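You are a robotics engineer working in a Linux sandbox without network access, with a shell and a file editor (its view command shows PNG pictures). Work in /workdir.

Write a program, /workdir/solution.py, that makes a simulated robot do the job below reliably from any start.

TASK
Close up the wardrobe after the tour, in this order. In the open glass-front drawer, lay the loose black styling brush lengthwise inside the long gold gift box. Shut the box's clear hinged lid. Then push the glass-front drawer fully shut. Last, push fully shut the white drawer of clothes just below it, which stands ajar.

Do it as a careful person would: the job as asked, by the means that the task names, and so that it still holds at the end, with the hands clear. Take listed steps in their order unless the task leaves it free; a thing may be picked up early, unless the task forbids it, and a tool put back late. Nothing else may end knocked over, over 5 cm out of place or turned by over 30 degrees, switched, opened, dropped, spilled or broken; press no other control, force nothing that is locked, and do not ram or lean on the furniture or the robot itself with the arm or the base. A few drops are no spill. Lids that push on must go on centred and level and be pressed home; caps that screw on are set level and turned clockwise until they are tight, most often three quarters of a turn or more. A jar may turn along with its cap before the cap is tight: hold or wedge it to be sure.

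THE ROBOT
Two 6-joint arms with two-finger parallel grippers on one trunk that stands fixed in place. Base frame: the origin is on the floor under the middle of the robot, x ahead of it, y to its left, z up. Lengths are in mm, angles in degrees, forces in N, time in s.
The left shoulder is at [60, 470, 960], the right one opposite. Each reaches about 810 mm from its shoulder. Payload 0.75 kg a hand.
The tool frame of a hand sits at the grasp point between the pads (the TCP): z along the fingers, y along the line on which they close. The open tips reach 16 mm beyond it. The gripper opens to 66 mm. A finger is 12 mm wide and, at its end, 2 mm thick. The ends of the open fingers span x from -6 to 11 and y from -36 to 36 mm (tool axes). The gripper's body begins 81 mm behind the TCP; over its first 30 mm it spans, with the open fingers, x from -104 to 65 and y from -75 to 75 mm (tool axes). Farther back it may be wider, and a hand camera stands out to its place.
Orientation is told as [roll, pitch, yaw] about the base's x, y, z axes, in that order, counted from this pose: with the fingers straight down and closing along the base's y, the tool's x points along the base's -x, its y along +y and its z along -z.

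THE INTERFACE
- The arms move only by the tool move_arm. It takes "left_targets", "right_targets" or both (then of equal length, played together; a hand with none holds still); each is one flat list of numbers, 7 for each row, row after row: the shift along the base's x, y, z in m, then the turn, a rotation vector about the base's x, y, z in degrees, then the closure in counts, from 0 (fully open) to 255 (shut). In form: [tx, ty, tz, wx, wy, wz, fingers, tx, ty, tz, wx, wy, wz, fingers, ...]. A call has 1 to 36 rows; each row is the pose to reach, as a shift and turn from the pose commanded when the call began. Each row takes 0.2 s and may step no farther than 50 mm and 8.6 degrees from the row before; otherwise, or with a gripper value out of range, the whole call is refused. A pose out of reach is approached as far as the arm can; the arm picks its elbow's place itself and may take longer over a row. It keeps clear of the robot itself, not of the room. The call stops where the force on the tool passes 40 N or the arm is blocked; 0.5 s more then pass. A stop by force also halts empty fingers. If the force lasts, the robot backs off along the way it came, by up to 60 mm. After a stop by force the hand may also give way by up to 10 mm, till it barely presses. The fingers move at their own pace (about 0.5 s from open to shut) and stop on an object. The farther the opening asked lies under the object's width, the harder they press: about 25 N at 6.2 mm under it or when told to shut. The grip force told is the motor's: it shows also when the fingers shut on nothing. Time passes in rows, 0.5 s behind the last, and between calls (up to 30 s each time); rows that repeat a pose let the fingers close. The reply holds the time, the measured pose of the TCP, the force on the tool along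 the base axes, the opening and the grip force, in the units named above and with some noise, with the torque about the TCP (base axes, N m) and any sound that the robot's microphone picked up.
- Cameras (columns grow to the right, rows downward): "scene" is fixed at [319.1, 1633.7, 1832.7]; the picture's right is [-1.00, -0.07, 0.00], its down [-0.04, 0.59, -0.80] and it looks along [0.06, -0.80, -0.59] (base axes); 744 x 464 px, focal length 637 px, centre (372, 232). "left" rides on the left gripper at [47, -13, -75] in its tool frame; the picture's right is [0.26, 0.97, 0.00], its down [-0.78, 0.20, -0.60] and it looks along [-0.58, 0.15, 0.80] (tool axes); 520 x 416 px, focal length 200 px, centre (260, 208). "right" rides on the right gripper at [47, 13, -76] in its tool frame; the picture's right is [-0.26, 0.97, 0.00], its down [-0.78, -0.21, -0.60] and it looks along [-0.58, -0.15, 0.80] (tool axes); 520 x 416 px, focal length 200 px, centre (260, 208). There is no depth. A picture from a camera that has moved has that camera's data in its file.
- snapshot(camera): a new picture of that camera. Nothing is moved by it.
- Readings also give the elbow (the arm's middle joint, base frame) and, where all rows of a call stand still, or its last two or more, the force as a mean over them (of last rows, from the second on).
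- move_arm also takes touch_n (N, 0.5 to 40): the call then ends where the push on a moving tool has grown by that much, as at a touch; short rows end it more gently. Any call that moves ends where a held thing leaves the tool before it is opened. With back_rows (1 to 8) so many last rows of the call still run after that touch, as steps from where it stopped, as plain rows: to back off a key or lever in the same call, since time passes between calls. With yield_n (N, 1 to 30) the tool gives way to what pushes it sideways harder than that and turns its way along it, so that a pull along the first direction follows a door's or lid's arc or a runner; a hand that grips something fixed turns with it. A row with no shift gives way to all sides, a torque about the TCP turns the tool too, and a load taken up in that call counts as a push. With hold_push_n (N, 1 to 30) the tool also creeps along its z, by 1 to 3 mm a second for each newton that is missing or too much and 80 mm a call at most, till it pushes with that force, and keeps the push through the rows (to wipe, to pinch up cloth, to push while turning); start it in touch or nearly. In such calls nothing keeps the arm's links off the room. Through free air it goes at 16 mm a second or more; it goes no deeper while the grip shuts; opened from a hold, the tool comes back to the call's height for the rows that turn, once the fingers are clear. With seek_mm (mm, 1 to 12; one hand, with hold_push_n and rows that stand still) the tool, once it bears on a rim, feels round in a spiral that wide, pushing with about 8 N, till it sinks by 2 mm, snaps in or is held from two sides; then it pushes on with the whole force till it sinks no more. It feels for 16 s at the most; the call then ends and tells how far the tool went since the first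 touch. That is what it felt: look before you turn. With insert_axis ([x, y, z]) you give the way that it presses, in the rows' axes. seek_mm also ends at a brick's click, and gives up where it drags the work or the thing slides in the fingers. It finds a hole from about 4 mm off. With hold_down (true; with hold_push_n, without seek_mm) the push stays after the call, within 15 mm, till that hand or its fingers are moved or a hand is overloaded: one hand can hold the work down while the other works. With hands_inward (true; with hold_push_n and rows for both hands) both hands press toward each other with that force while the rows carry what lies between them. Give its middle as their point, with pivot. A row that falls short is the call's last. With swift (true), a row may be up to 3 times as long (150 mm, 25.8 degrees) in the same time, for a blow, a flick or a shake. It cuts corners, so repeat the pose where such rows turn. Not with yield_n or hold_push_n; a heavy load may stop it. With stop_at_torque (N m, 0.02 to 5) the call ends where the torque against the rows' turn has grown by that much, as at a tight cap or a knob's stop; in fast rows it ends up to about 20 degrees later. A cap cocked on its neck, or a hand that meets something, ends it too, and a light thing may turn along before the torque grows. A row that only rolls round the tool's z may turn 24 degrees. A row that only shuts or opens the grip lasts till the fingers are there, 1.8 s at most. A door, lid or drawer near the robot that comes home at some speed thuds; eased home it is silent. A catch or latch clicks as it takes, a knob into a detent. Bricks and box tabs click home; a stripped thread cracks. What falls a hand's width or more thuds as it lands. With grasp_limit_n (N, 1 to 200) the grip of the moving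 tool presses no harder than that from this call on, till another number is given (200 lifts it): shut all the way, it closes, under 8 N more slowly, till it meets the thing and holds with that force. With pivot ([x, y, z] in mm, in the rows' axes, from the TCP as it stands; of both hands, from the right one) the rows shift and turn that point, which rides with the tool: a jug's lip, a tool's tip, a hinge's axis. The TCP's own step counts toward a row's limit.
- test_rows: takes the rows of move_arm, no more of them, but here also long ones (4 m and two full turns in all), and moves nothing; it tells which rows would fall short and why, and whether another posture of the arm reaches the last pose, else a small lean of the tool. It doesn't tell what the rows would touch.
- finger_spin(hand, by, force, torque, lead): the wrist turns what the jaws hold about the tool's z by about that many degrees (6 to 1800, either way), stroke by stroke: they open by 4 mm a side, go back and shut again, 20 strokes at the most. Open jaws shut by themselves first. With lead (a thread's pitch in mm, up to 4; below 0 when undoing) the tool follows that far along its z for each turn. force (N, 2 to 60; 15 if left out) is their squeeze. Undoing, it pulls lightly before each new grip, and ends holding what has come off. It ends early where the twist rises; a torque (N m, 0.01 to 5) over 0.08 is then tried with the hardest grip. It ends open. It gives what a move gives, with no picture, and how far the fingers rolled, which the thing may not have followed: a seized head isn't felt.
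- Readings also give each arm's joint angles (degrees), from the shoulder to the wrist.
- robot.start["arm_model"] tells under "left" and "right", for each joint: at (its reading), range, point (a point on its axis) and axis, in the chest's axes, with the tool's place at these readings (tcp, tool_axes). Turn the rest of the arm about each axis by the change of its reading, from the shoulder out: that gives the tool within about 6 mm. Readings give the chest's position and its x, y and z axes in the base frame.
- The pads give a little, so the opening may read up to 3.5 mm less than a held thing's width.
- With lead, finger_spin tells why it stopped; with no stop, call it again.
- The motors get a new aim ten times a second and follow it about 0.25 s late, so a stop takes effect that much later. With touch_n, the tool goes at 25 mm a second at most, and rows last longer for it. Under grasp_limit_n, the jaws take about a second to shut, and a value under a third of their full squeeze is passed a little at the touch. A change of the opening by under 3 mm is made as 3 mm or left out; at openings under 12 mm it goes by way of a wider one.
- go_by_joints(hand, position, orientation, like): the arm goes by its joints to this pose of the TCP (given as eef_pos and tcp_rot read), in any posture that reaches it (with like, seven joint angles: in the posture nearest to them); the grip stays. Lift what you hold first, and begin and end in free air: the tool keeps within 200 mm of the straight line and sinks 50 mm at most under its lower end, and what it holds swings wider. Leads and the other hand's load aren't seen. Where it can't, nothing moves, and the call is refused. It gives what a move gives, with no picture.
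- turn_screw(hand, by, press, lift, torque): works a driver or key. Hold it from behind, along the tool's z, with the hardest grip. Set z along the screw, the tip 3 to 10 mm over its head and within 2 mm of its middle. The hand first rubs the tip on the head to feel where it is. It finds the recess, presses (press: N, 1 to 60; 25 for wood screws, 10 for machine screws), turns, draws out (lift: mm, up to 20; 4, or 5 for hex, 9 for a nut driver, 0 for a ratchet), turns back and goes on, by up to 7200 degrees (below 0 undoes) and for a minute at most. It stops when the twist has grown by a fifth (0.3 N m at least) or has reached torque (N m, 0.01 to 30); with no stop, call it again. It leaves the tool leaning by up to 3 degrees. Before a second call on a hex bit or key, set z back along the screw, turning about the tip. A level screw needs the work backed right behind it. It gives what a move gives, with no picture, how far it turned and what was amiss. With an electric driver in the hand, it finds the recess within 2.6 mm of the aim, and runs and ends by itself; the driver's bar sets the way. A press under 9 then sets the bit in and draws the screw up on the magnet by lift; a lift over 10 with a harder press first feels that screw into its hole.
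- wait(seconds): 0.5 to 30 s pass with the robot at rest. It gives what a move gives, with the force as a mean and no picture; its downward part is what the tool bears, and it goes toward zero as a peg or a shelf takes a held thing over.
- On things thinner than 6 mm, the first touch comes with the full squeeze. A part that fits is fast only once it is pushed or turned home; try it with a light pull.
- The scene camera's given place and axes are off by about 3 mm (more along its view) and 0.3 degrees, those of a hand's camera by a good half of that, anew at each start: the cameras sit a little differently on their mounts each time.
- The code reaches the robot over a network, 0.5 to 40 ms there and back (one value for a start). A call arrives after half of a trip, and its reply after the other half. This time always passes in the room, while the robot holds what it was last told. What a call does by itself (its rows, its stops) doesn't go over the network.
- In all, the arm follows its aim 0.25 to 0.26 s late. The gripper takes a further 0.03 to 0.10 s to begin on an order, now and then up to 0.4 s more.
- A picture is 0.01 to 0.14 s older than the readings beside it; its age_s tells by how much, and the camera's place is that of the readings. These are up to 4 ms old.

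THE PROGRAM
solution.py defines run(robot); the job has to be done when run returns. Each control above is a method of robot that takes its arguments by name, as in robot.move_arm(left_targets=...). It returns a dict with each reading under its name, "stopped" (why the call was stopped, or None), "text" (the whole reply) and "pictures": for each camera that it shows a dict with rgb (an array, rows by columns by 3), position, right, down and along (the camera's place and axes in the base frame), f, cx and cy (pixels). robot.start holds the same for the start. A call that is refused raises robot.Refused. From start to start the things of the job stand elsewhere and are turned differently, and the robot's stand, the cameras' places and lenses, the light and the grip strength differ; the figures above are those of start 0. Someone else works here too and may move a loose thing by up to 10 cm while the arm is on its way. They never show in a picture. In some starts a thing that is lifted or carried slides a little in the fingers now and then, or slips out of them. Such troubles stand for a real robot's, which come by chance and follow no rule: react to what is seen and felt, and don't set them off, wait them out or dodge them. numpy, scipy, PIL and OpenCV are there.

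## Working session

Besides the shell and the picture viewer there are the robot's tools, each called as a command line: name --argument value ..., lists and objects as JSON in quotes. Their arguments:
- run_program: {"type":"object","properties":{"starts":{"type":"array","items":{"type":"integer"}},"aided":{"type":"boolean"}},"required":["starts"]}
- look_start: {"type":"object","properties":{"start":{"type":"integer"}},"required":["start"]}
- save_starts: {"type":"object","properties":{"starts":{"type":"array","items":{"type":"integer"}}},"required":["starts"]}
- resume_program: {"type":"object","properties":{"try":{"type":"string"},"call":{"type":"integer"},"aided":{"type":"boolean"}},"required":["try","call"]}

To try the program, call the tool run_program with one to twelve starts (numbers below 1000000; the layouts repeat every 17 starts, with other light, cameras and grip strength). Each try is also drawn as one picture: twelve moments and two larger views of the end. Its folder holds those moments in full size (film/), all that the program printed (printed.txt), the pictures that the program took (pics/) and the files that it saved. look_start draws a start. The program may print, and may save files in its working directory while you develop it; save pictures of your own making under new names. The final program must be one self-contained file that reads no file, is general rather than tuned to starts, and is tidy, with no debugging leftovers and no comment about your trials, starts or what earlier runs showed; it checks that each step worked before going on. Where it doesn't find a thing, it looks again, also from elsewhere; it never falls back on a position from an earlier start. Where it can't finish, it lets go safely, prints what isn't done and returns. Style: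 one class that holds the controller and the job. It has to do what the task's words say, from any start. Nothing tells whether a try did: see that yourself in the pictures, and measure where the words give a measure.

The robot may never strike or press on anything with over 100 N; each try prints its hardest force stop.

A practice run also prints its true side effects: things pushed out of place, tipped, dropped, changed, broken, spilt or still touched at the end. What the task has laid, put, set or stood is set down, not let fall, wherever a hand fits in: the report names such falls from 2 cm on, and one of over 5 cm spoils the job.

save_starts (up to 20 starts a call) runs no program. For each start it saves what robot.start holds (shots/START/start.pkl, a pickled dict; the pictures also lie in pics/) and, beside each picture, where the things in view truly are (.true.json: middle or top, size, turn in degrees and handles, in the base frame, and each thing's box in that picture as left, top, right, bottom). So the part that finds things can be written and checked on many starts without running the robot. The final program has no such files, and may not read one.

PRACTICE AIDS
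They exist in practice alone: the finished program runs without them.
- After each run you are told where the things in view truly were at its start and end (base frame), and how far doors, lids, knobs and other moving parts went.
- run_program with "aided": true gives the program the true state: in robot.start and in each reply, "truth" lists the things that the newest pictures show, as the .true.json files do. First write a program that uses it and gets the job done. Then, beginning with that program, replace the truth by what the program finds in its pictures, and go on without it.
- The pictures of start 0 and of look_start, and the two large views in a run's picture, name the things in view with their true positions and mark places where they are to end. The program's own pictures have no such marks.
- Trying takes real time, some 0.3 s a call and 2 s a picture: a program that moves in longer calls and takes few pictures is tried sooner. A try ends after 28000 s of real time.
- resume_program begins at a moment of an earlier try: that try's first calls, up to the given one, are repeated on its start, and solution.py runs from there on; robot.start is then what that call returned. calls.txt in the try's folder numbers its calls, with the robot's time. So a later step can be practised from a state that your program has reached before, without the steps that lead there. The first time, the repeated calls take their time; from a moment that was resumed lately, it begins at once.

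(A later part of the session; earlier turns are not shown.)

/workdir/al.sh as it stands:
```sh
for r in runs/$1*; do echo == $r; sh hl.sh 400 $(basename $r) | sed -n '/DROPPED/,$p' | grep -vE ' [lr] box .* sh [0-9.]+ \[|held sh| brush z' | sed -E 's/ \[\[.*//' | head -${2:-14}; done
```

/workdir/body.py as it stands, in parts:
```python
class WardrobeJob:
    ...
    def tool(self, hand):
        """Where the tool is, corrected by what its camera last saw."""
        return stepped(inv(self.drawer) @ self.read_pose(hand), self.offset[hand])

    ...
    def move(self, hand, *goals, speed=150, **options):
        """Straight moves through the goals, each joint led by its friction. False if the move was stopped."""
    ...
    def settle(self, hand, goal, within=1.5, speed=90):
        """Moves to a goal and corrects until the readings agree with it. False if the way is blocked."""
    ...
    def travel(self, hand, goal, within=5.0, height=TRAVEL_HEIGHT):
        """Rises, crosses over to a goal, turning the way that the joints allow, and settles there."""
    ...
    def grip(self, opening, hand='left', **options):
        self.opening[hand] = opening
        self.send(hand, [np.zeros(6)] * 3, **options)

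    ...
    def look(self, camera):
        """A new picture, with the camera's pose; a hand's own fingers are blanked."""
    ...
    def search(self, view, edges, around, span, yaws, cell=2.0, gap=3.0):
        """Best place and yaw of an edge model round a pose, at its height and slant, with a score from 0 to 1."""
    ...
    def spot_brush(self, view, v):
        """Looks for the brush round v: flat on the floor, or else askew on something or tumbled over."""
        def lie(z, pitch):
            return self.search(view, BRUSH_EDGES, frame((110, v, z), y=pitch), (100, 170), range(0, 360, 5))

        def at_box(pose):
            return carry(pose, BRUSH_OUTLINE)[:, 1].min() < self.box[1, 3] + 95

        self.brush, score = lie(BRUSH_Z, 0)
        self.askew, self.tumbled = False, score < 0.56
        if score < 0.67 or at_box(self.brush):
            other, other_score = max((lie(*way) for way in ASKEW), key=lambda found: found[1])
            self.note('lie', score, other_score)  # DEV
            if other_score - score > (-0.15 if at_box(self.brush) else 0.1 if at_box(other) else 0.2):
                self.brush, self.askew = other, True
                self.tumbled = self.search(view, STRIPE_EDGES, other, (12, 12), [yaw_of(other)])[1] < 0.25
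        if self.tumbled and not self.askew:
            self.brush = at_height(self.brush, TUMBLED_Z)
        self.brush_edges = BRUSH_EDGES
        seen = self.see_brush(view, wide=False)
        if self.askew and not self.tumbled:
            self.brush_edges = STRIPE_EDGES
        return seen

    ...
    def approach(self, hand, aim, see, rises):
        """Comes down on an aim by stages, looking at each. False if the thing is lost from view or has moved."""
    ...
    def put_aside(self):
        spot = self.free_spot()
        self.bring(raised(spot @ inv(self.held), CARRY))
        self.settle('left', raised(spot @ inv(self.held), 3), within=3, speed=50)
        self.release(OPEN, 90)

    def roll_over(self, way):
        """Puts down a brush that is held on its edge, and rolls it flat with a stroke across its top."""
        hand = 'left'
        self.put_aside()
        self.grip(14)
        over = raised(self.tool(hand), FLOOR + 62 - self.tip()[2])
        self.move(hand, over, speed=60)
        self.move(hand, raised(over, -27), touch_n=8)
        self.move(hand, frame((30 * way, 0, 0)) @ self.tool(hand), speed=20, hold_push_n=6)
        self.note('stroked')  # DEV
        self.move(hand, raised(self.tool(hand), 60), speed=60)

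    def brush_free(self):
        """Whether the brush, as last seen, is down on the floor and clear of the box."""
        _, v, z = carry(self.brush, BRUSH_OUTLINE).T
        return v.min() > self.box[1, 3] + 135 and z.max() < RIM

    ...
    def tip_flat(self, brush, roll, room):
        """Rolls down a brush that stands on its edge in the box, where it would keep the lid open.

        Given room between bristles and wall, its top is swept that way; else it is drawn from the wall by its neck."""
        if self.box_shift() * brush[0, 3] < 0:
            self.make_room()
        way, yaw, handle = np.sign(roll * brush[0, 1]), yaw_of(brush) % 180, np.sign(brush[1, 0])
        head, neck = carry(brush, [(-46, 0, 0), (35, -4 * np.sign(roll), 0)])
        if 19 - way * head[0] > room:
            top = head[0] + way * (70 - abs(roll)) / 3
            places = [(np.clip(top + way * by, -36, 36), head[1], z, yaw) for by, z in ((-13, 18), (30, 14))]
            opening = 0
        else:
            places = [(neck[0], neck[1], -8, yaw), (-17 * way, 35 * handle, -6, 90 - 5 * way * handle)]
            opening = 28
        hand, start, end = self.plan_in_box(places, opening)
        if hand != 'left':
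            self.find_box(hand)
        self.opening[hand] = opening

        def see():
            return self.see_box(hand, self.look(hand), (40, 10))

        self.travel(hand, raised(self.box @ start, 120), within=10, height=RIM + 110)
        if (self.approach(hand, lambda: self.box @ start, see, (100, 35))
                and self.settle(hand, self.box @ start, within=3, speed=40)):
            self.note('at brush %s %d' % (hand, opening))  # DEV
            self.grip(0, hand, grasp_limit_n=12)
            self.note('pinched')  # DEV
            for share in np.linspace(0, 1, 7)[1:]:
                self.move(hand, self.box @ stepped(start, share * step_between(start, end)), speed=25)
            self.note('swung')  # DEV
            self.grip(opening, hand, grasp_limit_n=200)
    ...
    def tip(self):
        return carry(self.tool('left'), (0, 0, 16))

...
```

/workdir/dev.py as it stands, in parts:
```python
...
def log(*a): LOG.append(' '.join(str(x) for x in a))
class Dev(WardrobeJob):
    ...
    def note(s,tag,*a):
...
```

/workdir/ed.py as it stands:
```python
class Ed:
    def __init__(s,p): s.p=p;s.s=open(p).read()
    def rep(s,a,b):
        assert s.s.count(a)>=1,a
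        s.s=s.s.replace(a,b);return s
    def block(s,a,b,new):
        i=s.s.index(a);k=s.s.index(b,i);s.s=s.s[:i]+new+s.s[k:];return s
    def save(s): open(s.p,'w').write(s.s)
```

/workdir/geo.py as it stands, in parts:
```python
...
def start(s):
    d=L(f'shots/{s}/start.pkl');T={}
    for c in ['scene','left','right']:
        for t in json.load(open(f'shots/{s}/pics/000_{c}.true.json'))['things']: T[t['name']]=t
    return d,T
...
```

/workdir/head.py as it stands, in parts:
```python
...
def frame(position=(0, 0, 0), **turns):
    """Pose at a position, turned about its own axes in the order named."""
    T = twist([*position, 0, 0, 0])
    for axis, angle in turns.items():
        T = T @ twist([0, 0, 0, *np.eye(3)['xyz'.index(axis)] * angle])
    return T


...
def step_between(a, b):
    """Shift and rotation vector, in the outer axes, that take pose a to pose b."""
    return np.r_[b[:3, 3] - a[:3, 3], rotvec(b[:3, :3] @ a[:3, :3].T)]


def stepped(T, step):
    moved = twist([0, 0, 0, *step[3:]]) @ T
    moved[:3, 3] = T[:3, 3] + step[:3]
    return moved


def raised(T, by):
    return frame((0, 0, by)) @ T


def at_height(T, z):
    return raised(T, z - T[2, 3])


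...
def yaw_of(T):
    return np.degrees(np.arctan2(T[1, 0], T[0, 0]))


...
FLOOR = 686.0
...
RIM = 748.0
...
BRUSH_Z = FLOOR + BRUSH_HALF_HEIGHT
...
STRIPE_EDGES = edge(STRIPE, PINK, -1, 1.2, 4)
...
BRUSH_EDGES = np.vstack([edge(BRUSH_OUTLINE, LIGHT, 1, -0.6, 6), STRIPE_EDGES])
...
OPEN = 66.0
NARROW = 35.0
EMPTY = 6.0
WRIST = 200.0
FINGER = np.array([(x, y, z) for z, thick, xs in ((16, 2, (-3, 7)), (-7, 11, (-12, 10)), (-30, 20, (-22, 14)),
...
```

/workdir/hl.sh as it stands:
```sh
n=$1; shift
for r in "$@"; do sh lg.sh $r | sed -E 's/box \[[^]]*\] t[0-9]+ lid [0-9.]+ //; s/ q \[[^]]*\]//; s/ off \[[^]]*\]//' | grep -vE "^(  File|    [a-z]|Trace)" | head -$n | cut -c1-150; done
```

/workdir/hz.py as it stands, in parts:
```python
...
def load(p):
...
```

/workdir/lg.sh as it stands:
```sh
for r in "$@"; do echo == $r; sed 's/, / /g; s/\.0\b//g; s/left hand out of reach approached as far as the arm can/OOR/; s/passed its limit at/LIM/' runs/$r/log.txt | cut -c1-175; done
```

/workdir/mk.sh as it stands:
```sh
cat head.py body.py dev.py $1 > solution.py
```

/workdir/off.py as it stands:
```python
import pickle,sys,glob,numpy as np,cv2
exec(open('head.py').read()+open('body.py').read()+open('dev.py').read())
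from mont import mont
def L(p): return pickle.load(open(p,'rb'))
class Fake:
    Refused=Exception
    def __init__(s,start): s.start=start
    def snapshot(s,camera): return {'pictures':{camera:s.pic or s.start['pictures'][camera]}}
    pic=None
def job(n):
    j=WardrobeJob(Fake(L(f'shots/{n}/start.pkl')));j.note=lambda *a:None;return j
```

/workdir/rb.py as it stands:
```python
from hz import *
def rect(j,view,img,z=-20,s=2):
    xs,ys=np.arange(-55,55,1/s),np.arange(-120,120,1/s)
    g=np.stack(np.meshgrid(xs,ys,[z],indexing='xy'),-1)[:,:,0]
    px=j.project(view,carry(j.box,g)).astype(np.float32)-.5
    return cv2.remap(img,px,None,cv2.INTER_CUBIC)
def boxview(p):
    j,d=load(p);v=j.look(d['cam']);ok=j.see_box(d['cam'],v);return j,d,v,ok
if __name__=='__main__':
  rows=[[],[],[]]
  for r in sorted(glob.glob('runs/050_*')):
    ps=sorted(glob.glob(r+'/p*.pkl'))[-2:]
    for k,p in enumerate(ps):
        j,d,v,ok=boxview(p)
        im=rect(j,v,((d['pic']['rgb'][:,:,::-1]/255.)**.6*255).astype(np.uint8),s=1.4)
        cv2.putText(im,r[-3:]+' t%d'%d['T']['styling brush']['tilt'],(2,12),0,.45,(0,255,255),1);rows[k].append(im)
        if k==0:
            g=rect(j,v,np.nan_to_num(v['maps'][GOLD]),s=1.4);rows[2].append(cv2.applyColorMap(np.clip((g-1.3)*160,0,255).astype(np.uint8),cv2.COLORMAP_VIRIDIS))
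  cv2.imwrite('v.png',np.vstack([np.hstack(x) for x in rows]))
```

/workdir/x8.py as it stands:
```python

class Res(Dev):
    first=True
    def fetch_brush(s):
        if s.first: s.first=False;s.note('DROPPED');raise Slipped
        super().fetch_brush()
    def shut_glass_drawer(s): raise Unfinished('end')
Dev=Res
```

```bash
cd /workdir && sh al.sh 066_start313 50; sh al.sh 066_start314 40; sh al.sh 066_start318 50
```

```text
== runs/066_start313
  > DROPPED 22 73.6 [114 -315.4 797.8] F [-14.5 21.1 2.7] w 62.5 brush [93 -334.8 -84.5 730] t58
SEATED sc 0.61 roll 58 [-4.5 -1.6 -82] [10 10 59 9 -4 -4]
  > at brush left 0 87.6 [83.6 -294.6 766.9] F [-14.1 19.5 4.6] w 0 brush [93 -334.8 -84.5 730] t58
  > pinched 88.7 [83.5 -294.6 766.8] F [-13.7 20.6 4.8] w 0 brush [93 -334.8 -84.5 730] t58
  > swung 94.2 [124.3 -295.5 762.4] F [10.5 -18.9 -5.4] w 0 brush [138.9 -338 -96.5 730] t58
SEATED sc 0.61 roll 58 [18.5 -4.2 -90] [13 11 60 3 9 2]
  > after push 121.2 [65.5 -335.5 754.8] F [14.5 15.7 -7.6] w 65.9 brush [117.1 -335.5 -98.5 730] t58
  > at brush right 28 148.8 [110.1 -374.7 740.8] F [-9.7 -12.4 5.5] w 27.9 brush [116.1 -335.4 -98.5 730] t58
  > pinched 150.8 [111.6 -373.2 740.5] F [-4.3 -7 4.6] w 17.9 brush [119.2 -334.7 -95.5 730] t59
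  > swung 157.3 [79.2 -368.8 742.2] F [-12.9 -14.9 4.9] w 12.3 brush [80.4 -330.4 -92.5 730] t69
SEATED sc 0.66 roll 58 [-16.4 -1.8 -88] [-14 12 67 3 16 4]
  > at brush left 0 180.5 [75 -287 766] F [-13.9 18.3 4.3] w 0 brush [83.5 -329.7 -95.5 730] t58
  > pinched 181.6 [75.2 -286.8 765.7] F [-11.6 16.2 4.4] w 0 brush [83.5 -329.7 -95.5 730] t58
  > swung 187.4 [118.8 -292.6 763.8] F [10.1 -18.9 -4.9] w 0 brush [135.7 -339.6 -100.5 730] t58
SEATED sc 0.60 roll 58 [18 -7.7 -90] [17 7 56 3 8 6]
  > after push 210.9 [65 -333.2 752.6] F [13.7 13.6 -5.6] w 65.9 brush [116 -336.4 -101.5 730] t58
  > at brush right 28 238.4 [104 -378.6 739.6] F [-11.5 -16.6 6.7] w 27.9 brush [116 -336.4 -101.5 730] t58
  > pinched 240.3 [104.9 -376.6 738.4] F [-10.7 -15.2 5.9] w 17.7 brush [116.9 -336.5 -99.5 730] t59
  > swung 248.3 [75.3 -364.6 742.5] F [-16.4 -21 6.3] w 13.1 brush [82.1 -324.5 -97.5 731] t61
SEATED sc 0.66 roll 58 [-18 -1.5 -88] [-16 8 69 -3 20 4]
  > at brush left 0 270.3 [78.4 -281.1 767.2] F [-9.8 12.8 5.3] w 0 brush [82.1 -324.5 -98.5 730] t58
  > pinched 271.4 [77.5 -280.8 766.4] F [-9.6 12.2 5.4] w 0 brush [82.1 -324.5 -98.5 730] t58
  > swung 277.2 [121.4 -291.7 766.6] F [6.3 -12.3 3.5] w 0 brush [130 -337 -104.5 729] t18
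SEATED sc 0.63 roll 0 [12.1 0.2 -94] [82 15 16 20 4 -6]
  > arc 299.6 [93.9 -336.2 778] F [4.2 2.1 5.5] w 0 brush [130.1 -336 -102.5 725] t0
  > pressed 8 301.5 [92.1 -335.3 767.6] F [3 0.5 14.8] w 0 brush [130.1 -336 -102.5 725] t0
  !! 303.4 right [365.2 -81.4 767.6] [5.5 1 20.9]  ['heard: click']
  > pressed 15 303.4 [91.9 -335.1 765.3] F [5.5 1 20.9] w 0 box [118.6 -330.6 -9.5] t0 lid -0 brush [130.1 -336 -102.5 725] t0
  > END 304.8 [88.7 -334.2 808.6] F [-0.3 -0.3 -8.7] w 0 box [118.6 -330.6 -9.5] t0 lid -0 brush [130.1 -336 -102.5 725] t0
== runs/066_start314
  > DROPPED 27 66.7 [124.2 -306.6 800.4] F [10.6 -15.6 -7.6] w 61.6 brush [105.9 -333.3 -92.6 730] t58
SEATED sc 0.63 roll 58 [7.5 -1.4 -92] [9 13 63 17 -8 -8]
  > at brush right 28 91 [102.6 -361.8 741.5] F [-5.7 -7.3 5.4] w 28.1 brush [105.9 -333.3 -92.6 730] t58
  > pinched 93.2 [102.1 -362.2 740.4] F [-8 -10.8 4.6] w 14.8 brush [105.9 -333.3 -91.6 730] t58
  > swung 99.4 [82.5 -361.3 742.7] F [-11.7 -13.6 4.5] w 12.5 brush [80.9 -331.1 -84.6 733] t57
SEATED sc 0.69 roll 58 [-16.5 1.2 -84] [-11 13 73 8 15 7]
  > at brush right 0 131.3 [65.6 -278.5 766.3] F [4.1 4.6 4.7] w 0 brush [80.9 -331.1 -85.6 730] t58
  > pinched 132.5 [65.6 -278.5 766.2] F [4.1 4.1 4.8] w 0 brush [80.9 -331.1 -85.6 730] t58
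  > swung 138.5 [109.8 -276.8 767.5] F [3.9 8.7 16.5] w 0 brush [121.1 -329 -92.6 730] t28
SEATED sc 0.40 roll 0 [10.3 4.9 -90] [27 12 20 -3 3 -3]
LIE 0.41 0.44
PLAN direct False end 1 x 21 tilt -12 lean 15 room 11
PLAN direct False end 1 x 21 tilt -12 lean 15 room 9
LIE 0.41 0.43
PLAN direct False end 1 x 21 tilt -12 lean 10 room 7
PLAN direct False end 1 x -22 tilt -6 lean 15 room 7
LIE 0.43 0.44
== runs/066_start318
```

```bash
cd /workdir && sh hl.sh 120 066_start318 | cut -c1-140
```

```text
== 066_start318
  2 l box z873 sc 0.82 gl 0.064 sh 1.00 [60.7 -329.5 1.3] true [62 -334 -0.4] ends 20
  3 r box z889 sc 0.66 gl 0.049 sh 0.79 [65.8 -334.7 0.4] true [62 -334 -0.4] ends 8
  4 r box z875 sc 0.70 gl 0.002 sh 0.93 [65.7 -334.2 0.4] true [62 -334 -0.4] ends 13
  5 r box z787 sc 0.35 gl 0.000 sh 0.75 [65.3 -334.1 0.6] true [62 -334 -0.4] ends 5
  > after push 28.6 [130.4 -334.7 752.1] F [-11.2 -11.3 3.1] w 66 brush [110.2 72.3 102.6 705] t0
  6 l box z868 sc 0.75 gl 0.070 sh 0.92 [82.3 -331.2 2.3] true [85 -333 -0.4] ends 16
  7 r box z890 sc 0.52 gl 0.044 sh 0.74 [85.7 -333 0.2] true [85 -333 -0.4] ends 6
  8 r box z873 sc 0.73 gl 0.000 sh 0.86 [85.6 -332.5 0.2] true [85 -333 -0.4] ends 10
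  9 r box z788 sc 0.38 gl 0.000 sh 0.78 [85.2 -332.3 0.4] true [85 -333 -0.4] ends 5
  > after push 57.7 [131.9 -331.1 755.7] F [-11.8 -11.6 4.4] w 66 brush [110.2 72.3 102.6 705] t0
 10 l box z867 sc 0.81 gl 0.071 sh 0.94 [88.5 -329.8 2] true [91.1 -332.2 -0.4] ends 17
 11 l brush z887 sc 0.72 gl 0.057 sh 0.94 [100.4 57.4 108.4] true [110.2 72.3 102.6] 
PLAN direct True end 1 x -26 tilt 25 lean 9 room 16
 12 l brush z842 sc 0.94 gl 0.002 sh 0.96 [84 72.5 109.9] true [110.2 72.3 102.6] 
 13 l brush z760 sc 0.87 gl 0.000 sh 0.86 [84.7 72.9 110.4] true [110.2 72.3 102.6] 
 14 l brush z714 sc 0.76 gl 0.000 sh 0.77 [85.7 73 110.7] true [110.2 72.3 102.6] 
  > before grip 84.5 [93.8 49.6 716.3] F [-2.1 -0.4 3.4] w 66 brush [110.2 72.3 102.6 705] t0
  > lifted 88.7 [93 51.6 736.9] F [8.8 -9.4 -12.6] w 51.1 brush [111.3 75.3 102.6 725] t1
 15 held sh 0.88 w 51.1 [-0.3 -0.8 0.5 2.4 -0.7 -0.8]
 16 l box z861 sc 0.73 gl 0.078 sh 0.93 [88.9 -329.4 1.6] true [91.1 -332.2 -0.4] ends 15
SEATED sc 0.11 roll 180 [-18.8 -29.5 -102] [-54 -12 -31 -28 -12 -15]
LIE 0.56 0.49
 17 l brush z903 sc 0.56 gl 0.056 sh 0.59 [152.5 102.3 92] true [164.1 118.1 83.6] 
PLAN direct push end -1 x 18 tilt -12 lean -25 room 13
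  !! 109.6 left [350.2 328.7 830.9] [0 -2.7 6.3]  ['OOR: row 4 (row 4: joint 6 at its end (1 is at the should']
  !! 110.3 left [349.6 329.1 828.6] [1.1 -1.5 5.7]  ['OOR: row 1 (row 1: joint 6 at its end (1 is at the should']
  !! 111 left [350 328.3 827] [-0.5 -1.5 4.8]  ['OOR: row 1 (row 1: joint 6 at its end (1 is at the should']
  !! 111.7 left [350.1 328.5 825.6] [-1.7 0.5 4.9]  ['OOR: row 1 (row 1: joint 6 at its end (1 is at the should']
  !! 112.7 left [348.7 329 823.6] [-5.4 2.5 3.8]  ['OOR: row 1 (row 1: joint 6 at its end (1 is at the should']
 18 l brush z823 sc 0.35 gl 0.000 sh 0.48 False true [164.1 118.1 83.6] 
PLAN direct push end -1 x 18 tilt -12 lean -25 room 13
  !! 115.9 left [345 325.9 837.7] [2.4 -2.6 6.3]  ['OOR: row 4 (row 4: joint 6 at its end (1 is at the should']
  !! 116.6 left [346.7 329.8 829.1] [-5 2.3 4.8]  ['OOR: row 1 (row 1: joint 6 at its end (1 is at the should']
  !! 117.3 left [346.7 330 826.8] [-5.8 4.8 5]  ['OOR: row 1 (row 1: joint 6 at its end (1 is at the should']
  !! 118.1 left [347 329.7 825.5] [-8.1 5.9 5]  ['OOR: row 1 (row 1: joint 6 at its end (1 is at the should']
  !! 118.8 left [348.7 328.8 824.9] [-7 4.2 4.6]  ['OOR: row 1 (row 1: joint 6 at its end (1 is at the should']
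 19 l brush z824 sc 0.36 gl 0.000 sh 0.44 False true [164.1 118.1 83.6] 
LIE 0.63 0.52
 20 l brush z890 sc 0.63 gl 0.054 sh 0.62 [159 100.5 91.6] true [164.1 118.1 83.6] 
PLAN direct push end -1 x 18 tilt -12 lean -25 room 9
  !! 129.5 left [354.8 324.2 827.2] [0.4 -2 6.4]  ['OOR: row 4 (row 4: joint 6 at its end (1 is at the should']
  !! 130.2 left [354.9 325 824.5] [-0.4 -1.7 6.3]  ['OOR: row 1 (row 1: joint 6 at its end (1 is at the should']
 21 l brush z824 sc 0.36 gl 0.000 sh 0.45 False true [164.1 118.1 83.6] 
PLAN direct push end -1 x 18 tilt -12 lean -25 room 9
  !! 133.1 left [355 325.1 830.5] [0.5 -3 6.6]  ['OOR: row 4 (row 4: joint 6 at its end (1 is at the should']
  !! 134.1 left [356.2 325.3 826.8] [-1.3 -0.3 5.3]  ['OOR: row 1 (row 1: joint 6 at its end (1 is at the should']
  !! 134.8 left [355.3 326.2 823.8] [-1.6 1.7 6.2]  ['OOR: row 1 (row 1: joint 6 at its end (1 is at the should']
 22 l brush z823 sc 0.36 gl 0.001 sh 0.43 False true [164.1 118.1 83.6] 
LIE 0.60 0.50
 23 l brush z890 sc 0.60 gl 0.053 sh 0.60 [159.3 100.6 91.6] true [164.1 118.1 83.6] 
PLAN direct push end -1 x 18 tilt -12 lean -25 room 9
  !! 145.7 left [357 325.5 829.6] [1.2 -2.5 6.5]  ['OOR: row 4 (row 4: joint 6 at its end (1 is at the should']
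  !! 146.4 left [356 326.6 826.3] [-1.3 -0.2 5.3]  ['OOR: row 1 (row 1: joint 6 at its end (1 is at the should']
  !! 147.2 left [356 325.8 824.6] [-1.6 -0.8 4.7]  ['OOR: row 1 (row 1: joint 6 at its end (1 is at the should']
 24 l brush z824 sc 0.37 gl 0.000 sh 0.43 False true [164.1 118.1 83.6] 
PLAN direct push end -1 x 18 tilt -12 lean -25 room 9
  !! 150.1 left [355.8 324.4 829.6] [1.3 -3.4 7]  ['OOR: row 4 (row 4: joint 6 at its end (1 is at the should']
  !! 150.8 left [356.1 323.7 826.6] [1.7 -2.1 5.3]  ['OOR: row 1 (row 1: joint 6 at its end (1 is at the should']
  !! 151.5 left [356.6 325.6 824.7] [0.5 -1.8 5.4]  ['OOR: row 1 (row 1: joint 6 at its end (1 is at the should']
 25 l brush z824 sc 0.36 gl 0.000 sh 0.43 False true [164.1 118.1 83.6] 
LIE 0.61 0.52
 26 l brush z889 sc 0.61 gl 0.051 sh 0.64 [159.6 100.6 91.8] true [164.1 118.1 83.6] 
PLAN direct push end -1 x 18 tilt -12 lean -25 room 9
  !! 162.4 left [353.8 324.7 829.7] [1.2 -3.2 6.9]  ['OOR: row 4 (row 4: joint 6 at its end (1 is at the should']
  !! 163.1 left [355.2 325.9 826.8] [-1 -1.8 5.6]  ['OOR: row 1 (row 1: joint 6 at its end (1 is at the should']
  !! 163.8 left [355.3 325.8 824.7] [-0.4 -2.2 6.6]  ['OOR: row 1 (row 1: joint 6 at its end (1 is at the should']
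 27 l brush z824 sc 0.34 gl 0.000 sh 0.44 False true [164.1 118.1 83.6] 
PLAN direct push end -1 x 18 tilt -12 lean -25 room 9
  !! 166.8 left [355.7 326 827.3] [1.1 -3.3 6.1]  ['OOR: row 4 (row 4: joint 6 at its end (1 is at the should']
  !! 167.5 left [356.2 326.2 825.8] [1.2 -2.4 5.7]  ['OOR: row 1 (row 1: joint 6 at its end (1 is at the should']
  !! 168.2 left [356.5 326.6 824.7] [1.3 -2.6 6.2]  ['OOR: row 1 (row 1: joint 6 at its end (1 is at the should']
 28 l brush z824 sc 0.36 gl 0.000 sh 0.46 False true [164.1 118.1 83.6] 
LIE 0.61 0.50
 29 l brush z889 sc 0.61 gl 0.052 sh 0.64 [159.6 100.9 91.8] true [164.1 118.1 83.6] 
PLAN direct push end -1 x 18 tilt -12 lean -25 room 9
  !! 179 left [356.9 325.9 830] [-0.2 -2.5 5.7]  ['OOR: row 4 (row 4: joint 6 at its end (1 is at the should']
  !! 179.7 left [354.8 327.3 825.3] [-5.6 3.3 3.8]  ['OOR: row 1 (row 1: joint 6 at its end (1 is at the should']
  !! 180.6 left [354.8 327.7 822.7] [-5.1 2.4 5.1]  ['OOR: row 1 (row 1: joint 6 at its end (1 is at the should']
 30 l brush z822 sc 0.35 gl 0.000 sh 0.46 False true [164.1 118.1 83.6] 
PLAN direct push end -1 x 18 tilt -12 lean -25 room 9
  !! 183.7 left [357 327.1 827.6] [1.4 -3.4 6.1]  ['OOR: row 4 (row 4: joint 6 at its end (1 is at the should']
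  !! 184.4 left [357 327.2 825.6] [1.3 -3 6.5]  ['OOR: row 1 (row 1: joint 6 at its end (1 is at the should']
  !! 185.1 left [354.8 327.8 823] [-4.4 4.2 4.6]  ['OOR: row 1 (row 1: joint 6 at its end (1 is at the should']
 31 l brush z823 sc 0.35 gl 0.000 sh 0.41 False true [164.1 118.1 83.6] 
LIE 0.62 0.52
 32 l brush z890 sc 0.62 gl 0.052 sh 0.61 [158.4 100.9 91.9] true [164.1 118.1 83.6] 
PLAN direct push end -1 x 18 tilt -12 lean -25 room 10
  !! 196.1 left [353.1 325.5 828.2] [0.5 -3.5 6.3]  ['OOR: row 4 (row 4: joint 6 at its end (1 is at the should']
  !! 196.9 left [353.9 326.7 825.1] [-0.9 0.5 4.6]  ['OOR: row 1 (row 1: joint 6 at its end (1 is at the should']
  !! 197.7 left [353.3 328.8 822.8] [-6.9 4.9 5.2]  ['OOR: row 1 (row 1: joint 6 at its end (1 is at the should']
 33 l brush z822 sc 0.34 gl 0.000 sh 0.43 False true [164.1 118.1 83.6] 
PLAN direct push end -1 x 18 tilt -12 lean -25 room 10
  !! 200.8 left [356.9 324 834.8] [0.7 -3.4 6.1]  ['OOR: row 4 (row 4: joint 6 at its end (1 is at the should']
  !! 201.5 left [356.6 324.1 829] [0.8 -3.2 6.9]  ['OOR: row 1 (row 1: joint 6 at its end (1 is at the should']
  !! 202.3 left [355.8 325.3 826.4] [-0.9 -1.6 6.5]  ['OOR: row 1 (row 1: joint 6 at its end (1 is at the should']
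  !! 203 left [355.6 325.1 825.3] [-0.1 -2.7 6.8]  ['OOR: row 1 (row 1: joint 6 at its end (1 is at the should']
 34 l brush z825 sc 0.35 gl 0.000 sh 0.44 False true [164.1 118.1 83.6] 
```

View /workdir/runs/066_start318/film.png

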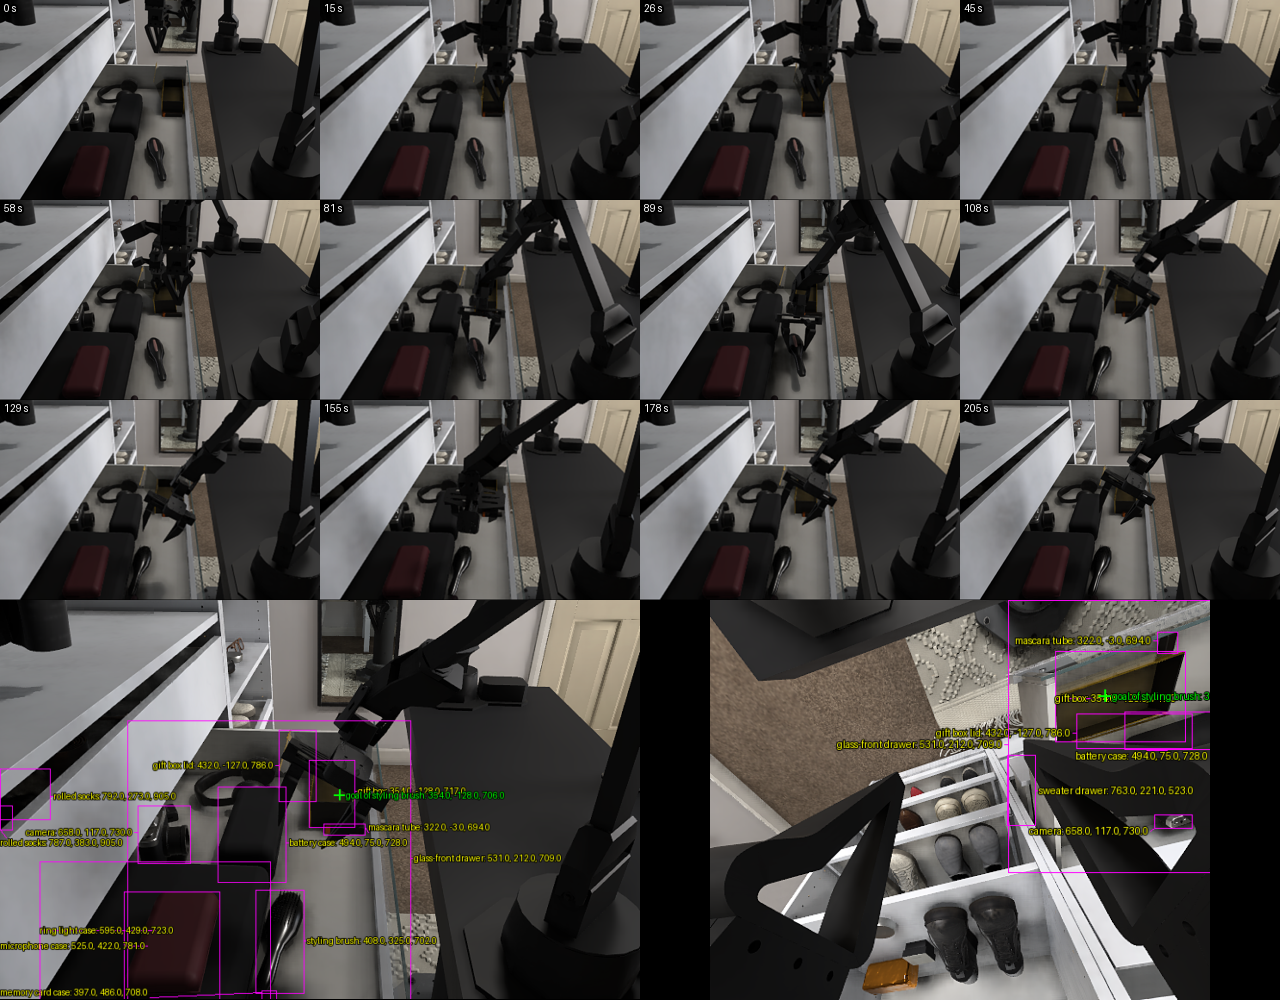

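```bash
cd /workdir && cat pv.py && python pv.py 1.2 2 066_start318 15 17 20 21 && sed -n 60,80p runs/066_start318/calls.txt | cut -c1-220
```

```text
import sys,pickle,numpy as np,cv2
def tile(path,scale=1.0,ov=True):
    d=pickle.load(open(path,'rb'));im=np.ascontiguousarray(d['pic']['rgb'][:,:,::-1])
    g=(np.clip(im/255.*1.0,0,1)**0.7*255).astype(np.uint8)
    im=cv2.resize(g,None,fx=scale,fy=scale,interpolation=cv2.INTER_CUBIC)
    if ov:
      for c in d['calls']:
        px,tg,seen,good=c[:4]
        for p,s,g in zip(px,seen,good):
            if np.abs(p).max()<3000: cv2.circle(im,tuple((p*scale).astype(int).tolist()),1,(0,255,0) if g else (0,0,255) if s else (255,128,0),-1)
    cv2.putText(im,path.split('/')[-2][:11]+' '+path[-7:-4]+' '+d['caller'],(3,14),0,.45,(0,255,255),1)
    return im
if __name__=='__main__':
    a=sys.argv[1:];scale=float(a.pop(0));cols=int(a.pop(0));ims=[];ov=True
    for x in a:
        if x=='raw': ov=False
        elif not x.isdigit(): run=x
        else: ims.append(tile('runs/%s/p%03d.pkl'%(run,int(x)),scale,ov))
    h=max(i.shape[0] for i in ims);w=max(i.shape[1] for i in ims)
    out=np.zeros((h*-(-len(ims)//cols),w*cols,3),np.uint8)
    for k,i in enumerate(ims): out[k//cols*h:k//cols*h+i.shape[0],k%cols*w:k%cols*w+i.shape[1]]=i
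    cv2.imwrite('v.png',out)
60 87.8 s move_arm
61 88.7 s move_arm
62 88.7 s snapshot
63 88.7 s snapshot
64 91.1 s move_arm
65 96.5 s move_arm
66 97.6 s move_arm
67 98.3 s move_arm
68 98.3 s snapshot
69 102.1 s move_arm
70 102.1 s snapshot
71 108.3 s move_arm
72 109.6 s move_arm
73 110.3 s move_arm
74 111.0 s move_arm
75 111.7 s move_arm
76 112.7 s move_arm
77 112.7 s snapshot
78 114.6 s move_arm
79 115.9 s move_arm
80 116.6 s move_arm
```

View /workdir/v.png

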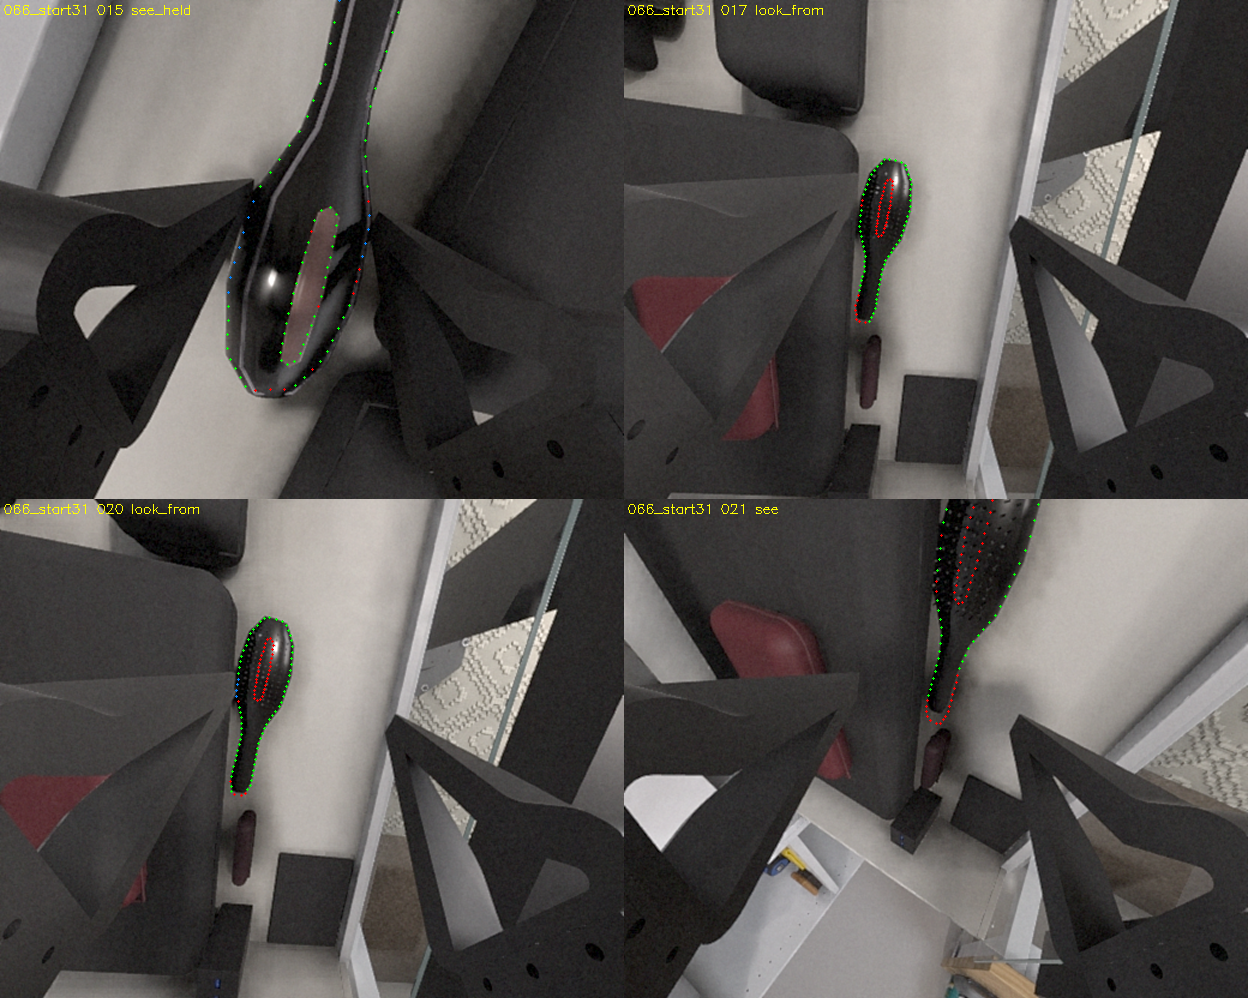

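```bash
cd /workdir && cat cl2.py | head -40; ls ev*.py; head -30 ev11.py; nproc
```

```text
from rb import *
from multiprocessing import Pool
def one(r):
    j,d,v,ok=boxview(r['p']);N=[];j.note=lambda *a:N.append(a);f=j.see_in_box(v);return dict(r,f=f and f[1],n=N[-1][1:])
if __name__=='__main__':
    R=Pool().map(one,L('cl.pkl'),4);G={}
    for r in R:
        x,y,a=r['true'];k='out' if abs(y)>215 else 'part' if abs(y)>14 or r['z']>738 else 'flat' if r['tilt']<8 else 'other'
        G.setdefault(k,[]).append(r)
    for k,v in G.items():
        want=lambda r:{'out':None,'part':None,'flat':0}.get(k,min((58,112,180),key=lambda a:abs(a-r['tilt'])))
        gap=lambda r:-r['n'][3].max() if k=='out' else min(np.diff(np.sort(r['n'][3]))[-1],r['n'][3].max())
        bad=[r for r in v if (r['f'] and abs(r['f']))!=want(r)]
        print(k,len(v),'bad',len(bad),'sc %.2f-%.2f'%(min(r['n'][0] for r in v),max(r['n'][0] for r in v)),'ymax',max(abs(r['n'][2][1]) for r in v))
        for r in bad+sorted(v,key=gap)[:4 if k=='other' else 1]: print('  ',r['name'],r['true'],r['tilt'],'->',r['f'],'%.2f'%r['n'][0],r['n'][2],r['n'][3].round().tolist())
ev1.py
ev10.py
ev11.py
ev2.py
ev3.py
ev4.py
ev5.py
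ev6.py
ev7.py
ev8.py
ev9.py
from hz import *
ims=[]
for p in L('ask.pk')[-3:]:
    j,d=load(p);view=j.look('left');out=[];P=view['maps'][PINK]
    ims.append(np.hstack([np.clip(np.nan_to_num(P)*128+128,0,255),np.clip((np.nan_to_num(view['maps'][LIGHT])-2.8)*110,0,255)]).astype(np.uint8))
    for lo in (-9,0):
        view['maps'][PINK]=np.maximum(P,lo)
        c=[j.search(view,BRUSH_EDGES,frame((110,max(d['brush'][1,3],-280),z),y=pi),(100,170),range(0,360,5)) for z,pi in ASKEW]
        ok=lambda b:norm((b-d['brush'])[:2,3])<45 and abs(yaw_of(inv(b)@d['brush']))<20
        print(d['name'],lo,' '.join('%.2f%s'%(s,'*' if ok(b) else ' ') for b,s in c))
cv2.imwrite('v.png',ims[-1])
2
```

```bash
cd /workdir && cat hz.py rb.py; cat ev10.py | head -30
```

```text
from off import *
import time
np.set_printoptions(precision=1,suppress=True,linewidth=200)
_J={}
def load(p):
    d=L(p);n=int(p.split('start')[1].split('/')[0])
    if n%17 not in _J: _J[n%17]=job(n%17)
    j=_J[n%17];j.reading=d['reading'];j.robot.pic=d['pic']
    for k,v in d['state'].items(): setattr(j,k,dict(v) if isinstance(v,dict) else v)
    if np.shape(j.offset['left'])==(4,4):
        j.offset={h:(step_between(inv(j.drawer)@j.read_pose(h),inv(j.drawer)@j.read_pose(h)@o) if d['state']['located'][h] else np.zeros(6)) for h,o in j.offset.items()}
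    T=d['T'];b=T['gift box'];r=T.get('styling brush')
    d['box']=inv(d['TD'])@frame([*b['centre'][:2],RIM],z=b['yaw']%180-90);d['brush']=r and inv(d['TD'])@frame(r['centre'],z=r['yaw'])
    d['name']=p.split('/')[1].replace('_start','_')+'_'+p[-7:-4]
    return j,d
def files(pat,caller):
    for p in sorted(glob.glob('runs/%s/p*.pkl'%pat)):
        d=L(p)
        if d['caller'] in caller and d['cam']!='scene': yield p
def overlay(d,dbgs,text=''):
    im=np.ascontiguousarray(d['pic']['rgb'][:,:,::-1]);im=((im/255.)**0.7*255).astype(np.uint8)
    for c in dbgs:
        for p,s,g in zip(c[0],c[2],c[3]):
            if np.abs(p).max()<3000: cv2.circle(im,tuple(p.astype(int).tolist()),1,(0,255,0) if g else (0,0,255) if s else (255,128,0),-1)
    cv2.putText(im,d['name']+' '+text,(3,14),0,.45,(0,255,255),1);return im
from hz import *
def rect(j,view,img,z=-20,s=2):
    xs,ys=np.arange(-55,55,1/s),np.arange(-120,120,1/s)
    g=np.stack(np.meshgrid(xs,ys,[z],indexing='xy'),-1)[:,:,0]
    px=j.project(view,carry(j.box,g)).astype(np.float32)-.5
    return cv2.remap(img,px,None,cv2.INTER_CUBIC)
def boxview(p):
    j,d=load(p);v=j.look(d['cam']);ok=j.see_box(d['cam'],v);return j,d,v,ok
if __name__=='__main__':
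  rows=[[],[],[]]
  for r in sorted(glob.glob('runs/050_*')):
    ps=sorted(glob.glob(r+'/p*.pkl'))[-2:]
    for k,p in enumerate(ps):
        j,d,v,ok=boxview(p)
        im=rect(j,v,((d['pic']['rgb'][:,:,::-1]/255.)**.6*255).astype(np.uint8),s=1.4)
        cv2.putText(im,r[-3:]+' t%d'%d['T']['styling brush']['tilt'],(2,12),0,.45,(0,255,255),1);rows[k].append(im)
        if k==0:
            g=rect(j,v,np.nan_to_num(v['maps'][GOLD]),s=1.4);rows[2].append(cv2.applyColorMap(np.clip((g-1.3)*160,0,255).astype(np.uint8),cv2.COLORMAP_VIRIDIS))
  cv2.imwrite('v.png',np.vstack([np.hstack(x) for x in rows]))
from hz import *
import os
if not os.path.exists('ask.pk'):
    ps=[]
    for p in files('0[1-9]*',('find_brush','view_box')):
        d=L(p);t=d['T'].get('styling brush')
        if d['cam']=='left' and t and t['centre'][2]>712 and 5<t['tilt']<50: ps.append(p)
    pickle.dump(ps,open('ask.pk','wb'))
for p in L('ask.pk'):
    j,d=load(p);view=j.look('left');out=[]
    for k in (0,1,3):
        E=np.vstack([BRUSH_EDGES]+[STRIPE_EDGES]*k)
        c=[j.search(view,E,frame((110,max(d['brush'][1,3],-280),z),y=pi),(100,170),range(0,360,5)) for z,pi in ASKEW]
        ok=lambda b:norm((b-d['brush'])[:2,3])<45 and abs(yaw_of(inv(b)@d['brush']))<20
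        g=max([s for b,s in c if ok(b)],default=0);w=max([s for b,s in c if not ok(b)],default=0)
        out.append('%.2f/%.2f'%(g,w))
    print(d['name'],'t%d'%d['T']['styling brush']['tilt'],xyy(d['brush']),*out,flush=True)
```

```bash
cd /workdir && cat off.py | head -20; cat > ev12.py <<'E'
from hz import *
from multiprocessing import Pool
import re
def cands():
    for lg in sorted(glob.glob('runs/0[2-9]*/log.txt')):
        for l in open(lg):
            m=re.match(r' *(\d+) l brush z(\d+)',l)
            if m and int(m[2])>865: yield lg[:-7]+'p%03d.pkl'%int(m[1])
def one(p):
    try: j,d=load(p)
    except Exception as e: return None
    if d['brush'] is None or d['caller'] not in('look_from','find_brush'): return None
    t=d['T']['styling brush'];view=j.look('left')
    b,s=j.search(view,BRUSH_EDGES,frame((110,j.tool('left')[1,3],BRUSH_Z)),(100,170),range(0,360,5))
    st=j.search(view,STRIPE_EDGES,b,(12,12),[yaw_of(b)])[1]
    ok=norm((b-d['brush'])[:2,3])<45 and abs(yaw_of(inv(b)@d['brush']))<20
    return d['name'],t['tilt'],t['centre'][2],round(float(s),2),round(float(st),2),ok
if __name__=='__main__':
    R=[r for r in Pool().map(one,list(cands()),4) if r];pickle.dump(R,open('ev12.pk','wb'))
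    flat=[r for r in R if r[1]<5 and r[2]<708];print(len(flat));print(sorted(flat,key=lambda r:r[4])[:8]);print(sorted(flat,key=lambda r:r[3])[:5])
    tum=[r for r in R if r[1]>45 and r[2]<716];print(len(tum));print(sorted(tum,key=lambda r:-r[4])[:8]);print(sorted(tum,key=lambda r:-r[3])[:8])
E
sh mk.sh; time python ev12.py
```

```text
import pickle,sys,glob,numpy as np,cv2
exec(open('head.py').read()+open('body.py').read()+open('dev.py').read())
from mont import mont
def L(p): return pickle.load(open(p,'rb'))
class Fake:
    Refused=Exception
    def __init__(s,start): s.start=start
    def snapshot(s,camera): return {'pictures':{camera:s.pic or s.start['pictures'][camera]}}
    pic=None
def job(n):
    j=WardrobeJob(Fake(L(f'shots/{n}/start.pkl')));j.note=lambda *a:None;return j
312
[('066_315_007', 0, 705.0, 0.27, 0.02, np.False_), ('028_42_014', 0, 705.0, 0.44, 0.32, np.True_), ('029_36_020', 0, 705.0, 0.58, 0.74, np.True_), ('030_36_085', 0, 705.0, 0.75, 0.75, np.True_), ('022_17_027', 1, 706.0, 0.73, 0.77, np.True_), ('028_36_024', 0, 705.0, 0.61, 0.78, np.True_), ('030_30_030', 0, 705.0, 0.67, 0.78, np.True_), ('030_30_033', 0, 705.0, 0.65, 0.78, np.True_)]
[('066_315_007', 0, 705.0, 0.27, 0.02, np.False_), ('028_42_014', 0, 705.0, 0.44, 0.32, np.True_), ('029_36_020', 0, 705.0, 0.58, 0.74, np.True_), ('026_36_006', 0, 705.0, 0.6, 0.82, np.False_), ('028_36_024', 0, 705.0, 0.61, 0.78, np.True_)]
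94
[('041_8_014', 58, 710.0, 0.62, 0.95, np.True_), ('041_8_019', 58, 710.0, 0.56, 0.93, np.True_), ('041_8_017', 58, 710.0, 0.61, 0.92, np.True_), ('041_8_018', 58, 710.0, 0.6, 0.92, np.True_), ('041_8_025', 58, 710.0, 0.55, 0.89, np.True_), ('041_8_011', 58, 710.0, 0.55, 0.85, np.True_), ('036_36_006', 58, 710.0, 0.46, 0.82, np.True_), ('027_42_060', 58, 710.0, 0.46, 0.79, np.True_)]
[('066_318_020', 174, 702.0, 0.63, 0.05, np.True_), ('041_8_014', 58, 710.0, 0.62, 0.95, np.True_), ('066_318_032', 174, 702.0, 0.62, 0.04, np.True_), ('041_8_017', 58, 710.0, 0.61, 0.92, np.True_), ('066_318_026', 174, 702.0, 0.61, 0.03, np.True_), ('041_8_018', 58, 710.0, 0.6, 0.92, np.True_), ('066_318_023', 174, 702.0, 0.6, 0.04, np.True_), ('066_318_029', 174, 702.0, 0.6, 0.05, np.True_)]
real	1m26.200s
user	2m47.294s
sys	0m1.919s
```

```bash
cd /workdir && cp body.py body_v7a.py && cp head.py head_v7a.py && python - <<'E'
from ed import Ed
e=Ed('body.py')
e.rep("""        self.brush, score = lie(BRUSH_Z, 0)
        self.askew, self.tumbled = False, score < 0.56
""","""        def no_stripe(pose):
            return self.search(view, STRIPE_EDGES, pose, (12, 12), [yaw_of(pose)])[1] < 0.25

        self.brush, score = lie(BRUSH_Z, 0)
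        self.askew, self.tumbled = False, score < 0.56 or no_stripe(self.brush)
""")
e.rep("""                self.brush, self.askew = other, True
                self.tumbled = self.search(view, STRIPE_EDGES, other, (12, 12), [yaw_of(other)])[1] < 0.25
""","""                self.brush, self.askew, self.tumbled = other, True, no_stripe(other)
""")
e.block("    def roll_over(self, way):","    def brush_free(self):",'''    def stroke(self, hand, step):
        """Comes down on the top of a brush that stands on its edge, and drags that sideways to roll the brush flat."""
        self.move(hand, raised(self.tool(hand), -27), touch_n=8)
        self.note('touched')  # DEV
        self.move(hand, stepped(self.tool(hand), step), speed=20, hold_push_n=6)
        self.note('stroked')  # DEV

    def roll_over(self, way):
        """Puts down a brush that is held on its edge, and rolls it flat."""
        hand = 'left'
        self.put_aside()
        self.grip(ASTRIDE)
        self.move(hand, raised(self.tool(hand), FLOOR + 62 - self.tip()[2]), speed=60)
        self.stroke(hand, np.array([30 * way, 0, 0, 0, 0, 0]))
        self.move(hand, raised(self.tool(hand), 60), speed=60)

''')
e.block("        if 19 - way * head[0] > room:","        hand, start, end = self.plan_in_box","""        if 19 - way * head[0] > room:
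            top = head[0] + way * (73 - abs(roll)) / 3
            places, opening = [(top + way * by, head[1], 36, yaw) for by in (0, 26)], ASTRIDE
        else:
            places, opening = [(neck[0], neck[1], -8, yaw), (-17 * way, 35 * handle, -6, 90 - 5 * way * handle)], 28
""")
e.block("        if (self.approach(hand, lambda: self.box @ start, see, (100, 35))","        self.move(hand, raised(self.tool(hand), 60), speed=60)","""        if (self.approach(hand, lambda: self.box @ start, see, np.array([100, 40]) - start[2, 3])
                and self.settle(hand, self.box @ start, within=3, speed=40)):
            self.note('at brush %s %d' % (hand, opening))  # DEV
            if opening == ASTRIDE:
                self.stroke(hand, step_between(start, end))
            else:
                self.grip(0, hand, grasp_limit_n=12)
                self.move(hand, self.box @ end, speed=25)
                self.note('swung')  # DEV
                self.grip(opening, hand, grasp_limit_n=200)
""")
e.rep("self.travel(hand, raised(self.box @ start, 120), within=10, height=RIM + 110)","self.travel(hand, at_height(self.box @ start, RIM + 115), within=10, height=RIM + 110)")
e.save()
Ed('head.py').rep("NARROW = 35.0\n","NARROW = 35.0\nASTRIDE = 14.0\n").save()
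E
sh mk.sh x8.py; grep -n "snapshot" runs/066_start313/calls.txt | awk '$2>72 && $2<80' ; grep -n "snapshot" runs/066_start314/calls.txt | awk '($2>64 && $2<75)||($2>138&&$2<152)'
```

```text
50:50 73.6 s snapshot
53:53 76.6 s snapshot
56:56 79.8 s snapshot
55:55 66.7 s snapshot
59:59 70.8 s snapshot
105:105 138.5 s snapshot
110:110 149.5 s snapshot
112:112 151.2 s snapshot
```

resume_program --try "066_start318" --call 67 --aided true

```text
start 318: the program ran to its end; ended at 110 s after 10 calls; force stops 0; side effects: none; picture: runs/067_start318/film.png
truly, at the start (base frame, mm): styling brush middle [356.0, 277.0, 705.0], turned 105.0 degrees; gift box middle [325.0, -131.0, 717.0], turned -88.0 degrees; gift box lid middle [389.0, -129.0, 794.0], turned to 110.0 degrees (shut 0.0, open 130.0); glass-front drawer middle [531.0, 212.0, 709.0], slid to 360.0 (shut 0.0, open 420.0); microphone case middle [525.0, 421.0, 781.0], turned -84.0 degrees; mascara tube middle [322.0, -3.0, 694.0], turned -87.0 degrees; battery case middle [494.0, 75.0, 728.0], turned -87.0 degrees; memory card case middle [397.0, 486.0, 708.0], turned -88.0 degrees; headphones middle [588.0, -131.0, 722.0], turned -88.0 degrees
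truly, at the end (base frame, mm): styling brush middle [408.0, 325.0, 702.0], turned 86.0 degrees; gift box middle [354.0, -128.0, 717.0], turned -88.0 degrees; gift box lid middle [432.0, -127.0, 786.0], turned to 130.0 degrees (shut 0.0, open 130.0); glass-front drawer middle [531.0, 212.0, 709.0], slid to 360.0 (shut 0.0, open 420.0); sweater drawer middle [763.0, 221.0, 523.0], slid to 90.0 (shut 0.0, open 420.0); microphone case middle [525.0, 422.0, 781.0], turned -84.0 degrees; memory card case middle [397.0, 486.0, 708.0], turned -88.0 degrees; ring light case middle [595.0, 429.0, 723.0], turned -88.0 degrees; filter wallet middle [299.0, 575.0, 689.0], turned -88.0 degrees; battery case middle [494.0, 75.0, 728.0], turned -87.0 degrees; power bank middle [395.0, 623.0, 728.0], turned -88.0 degrees; mascara tube middle [322.0, -3.0, 694.0], turned -87.0 degrees; camera middle [658.0, 117.0, 730.0], turned -78.0 degrees; rolled socks middle [787.0, 383.0, 905.0], turned -66.0 degrees; rolled socks middle [792.0, 273.0, 905.0], turned -59.0 degrees
truly, parts that move: gift box lid turns from 0 (shut) to 130 (open) degrees: 110 at the start, 110 to 130 on the way, 130 at the end; glass-front drawer slides from 0 (shut) to 420 (open) mm: 360 at the start, 360 to 360 on the way, 360 at the end; sweater drawer slides from 0 (shut) to 420 (open) mm: 90 at the start, 90 to 90 on the way, 90 at the end
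Stopped: the hand does not fit round the brush. Not done: laying the brush in the gift box, shutting the box's lid, shutting the glass-front drawer, shutting the white drawer.
```

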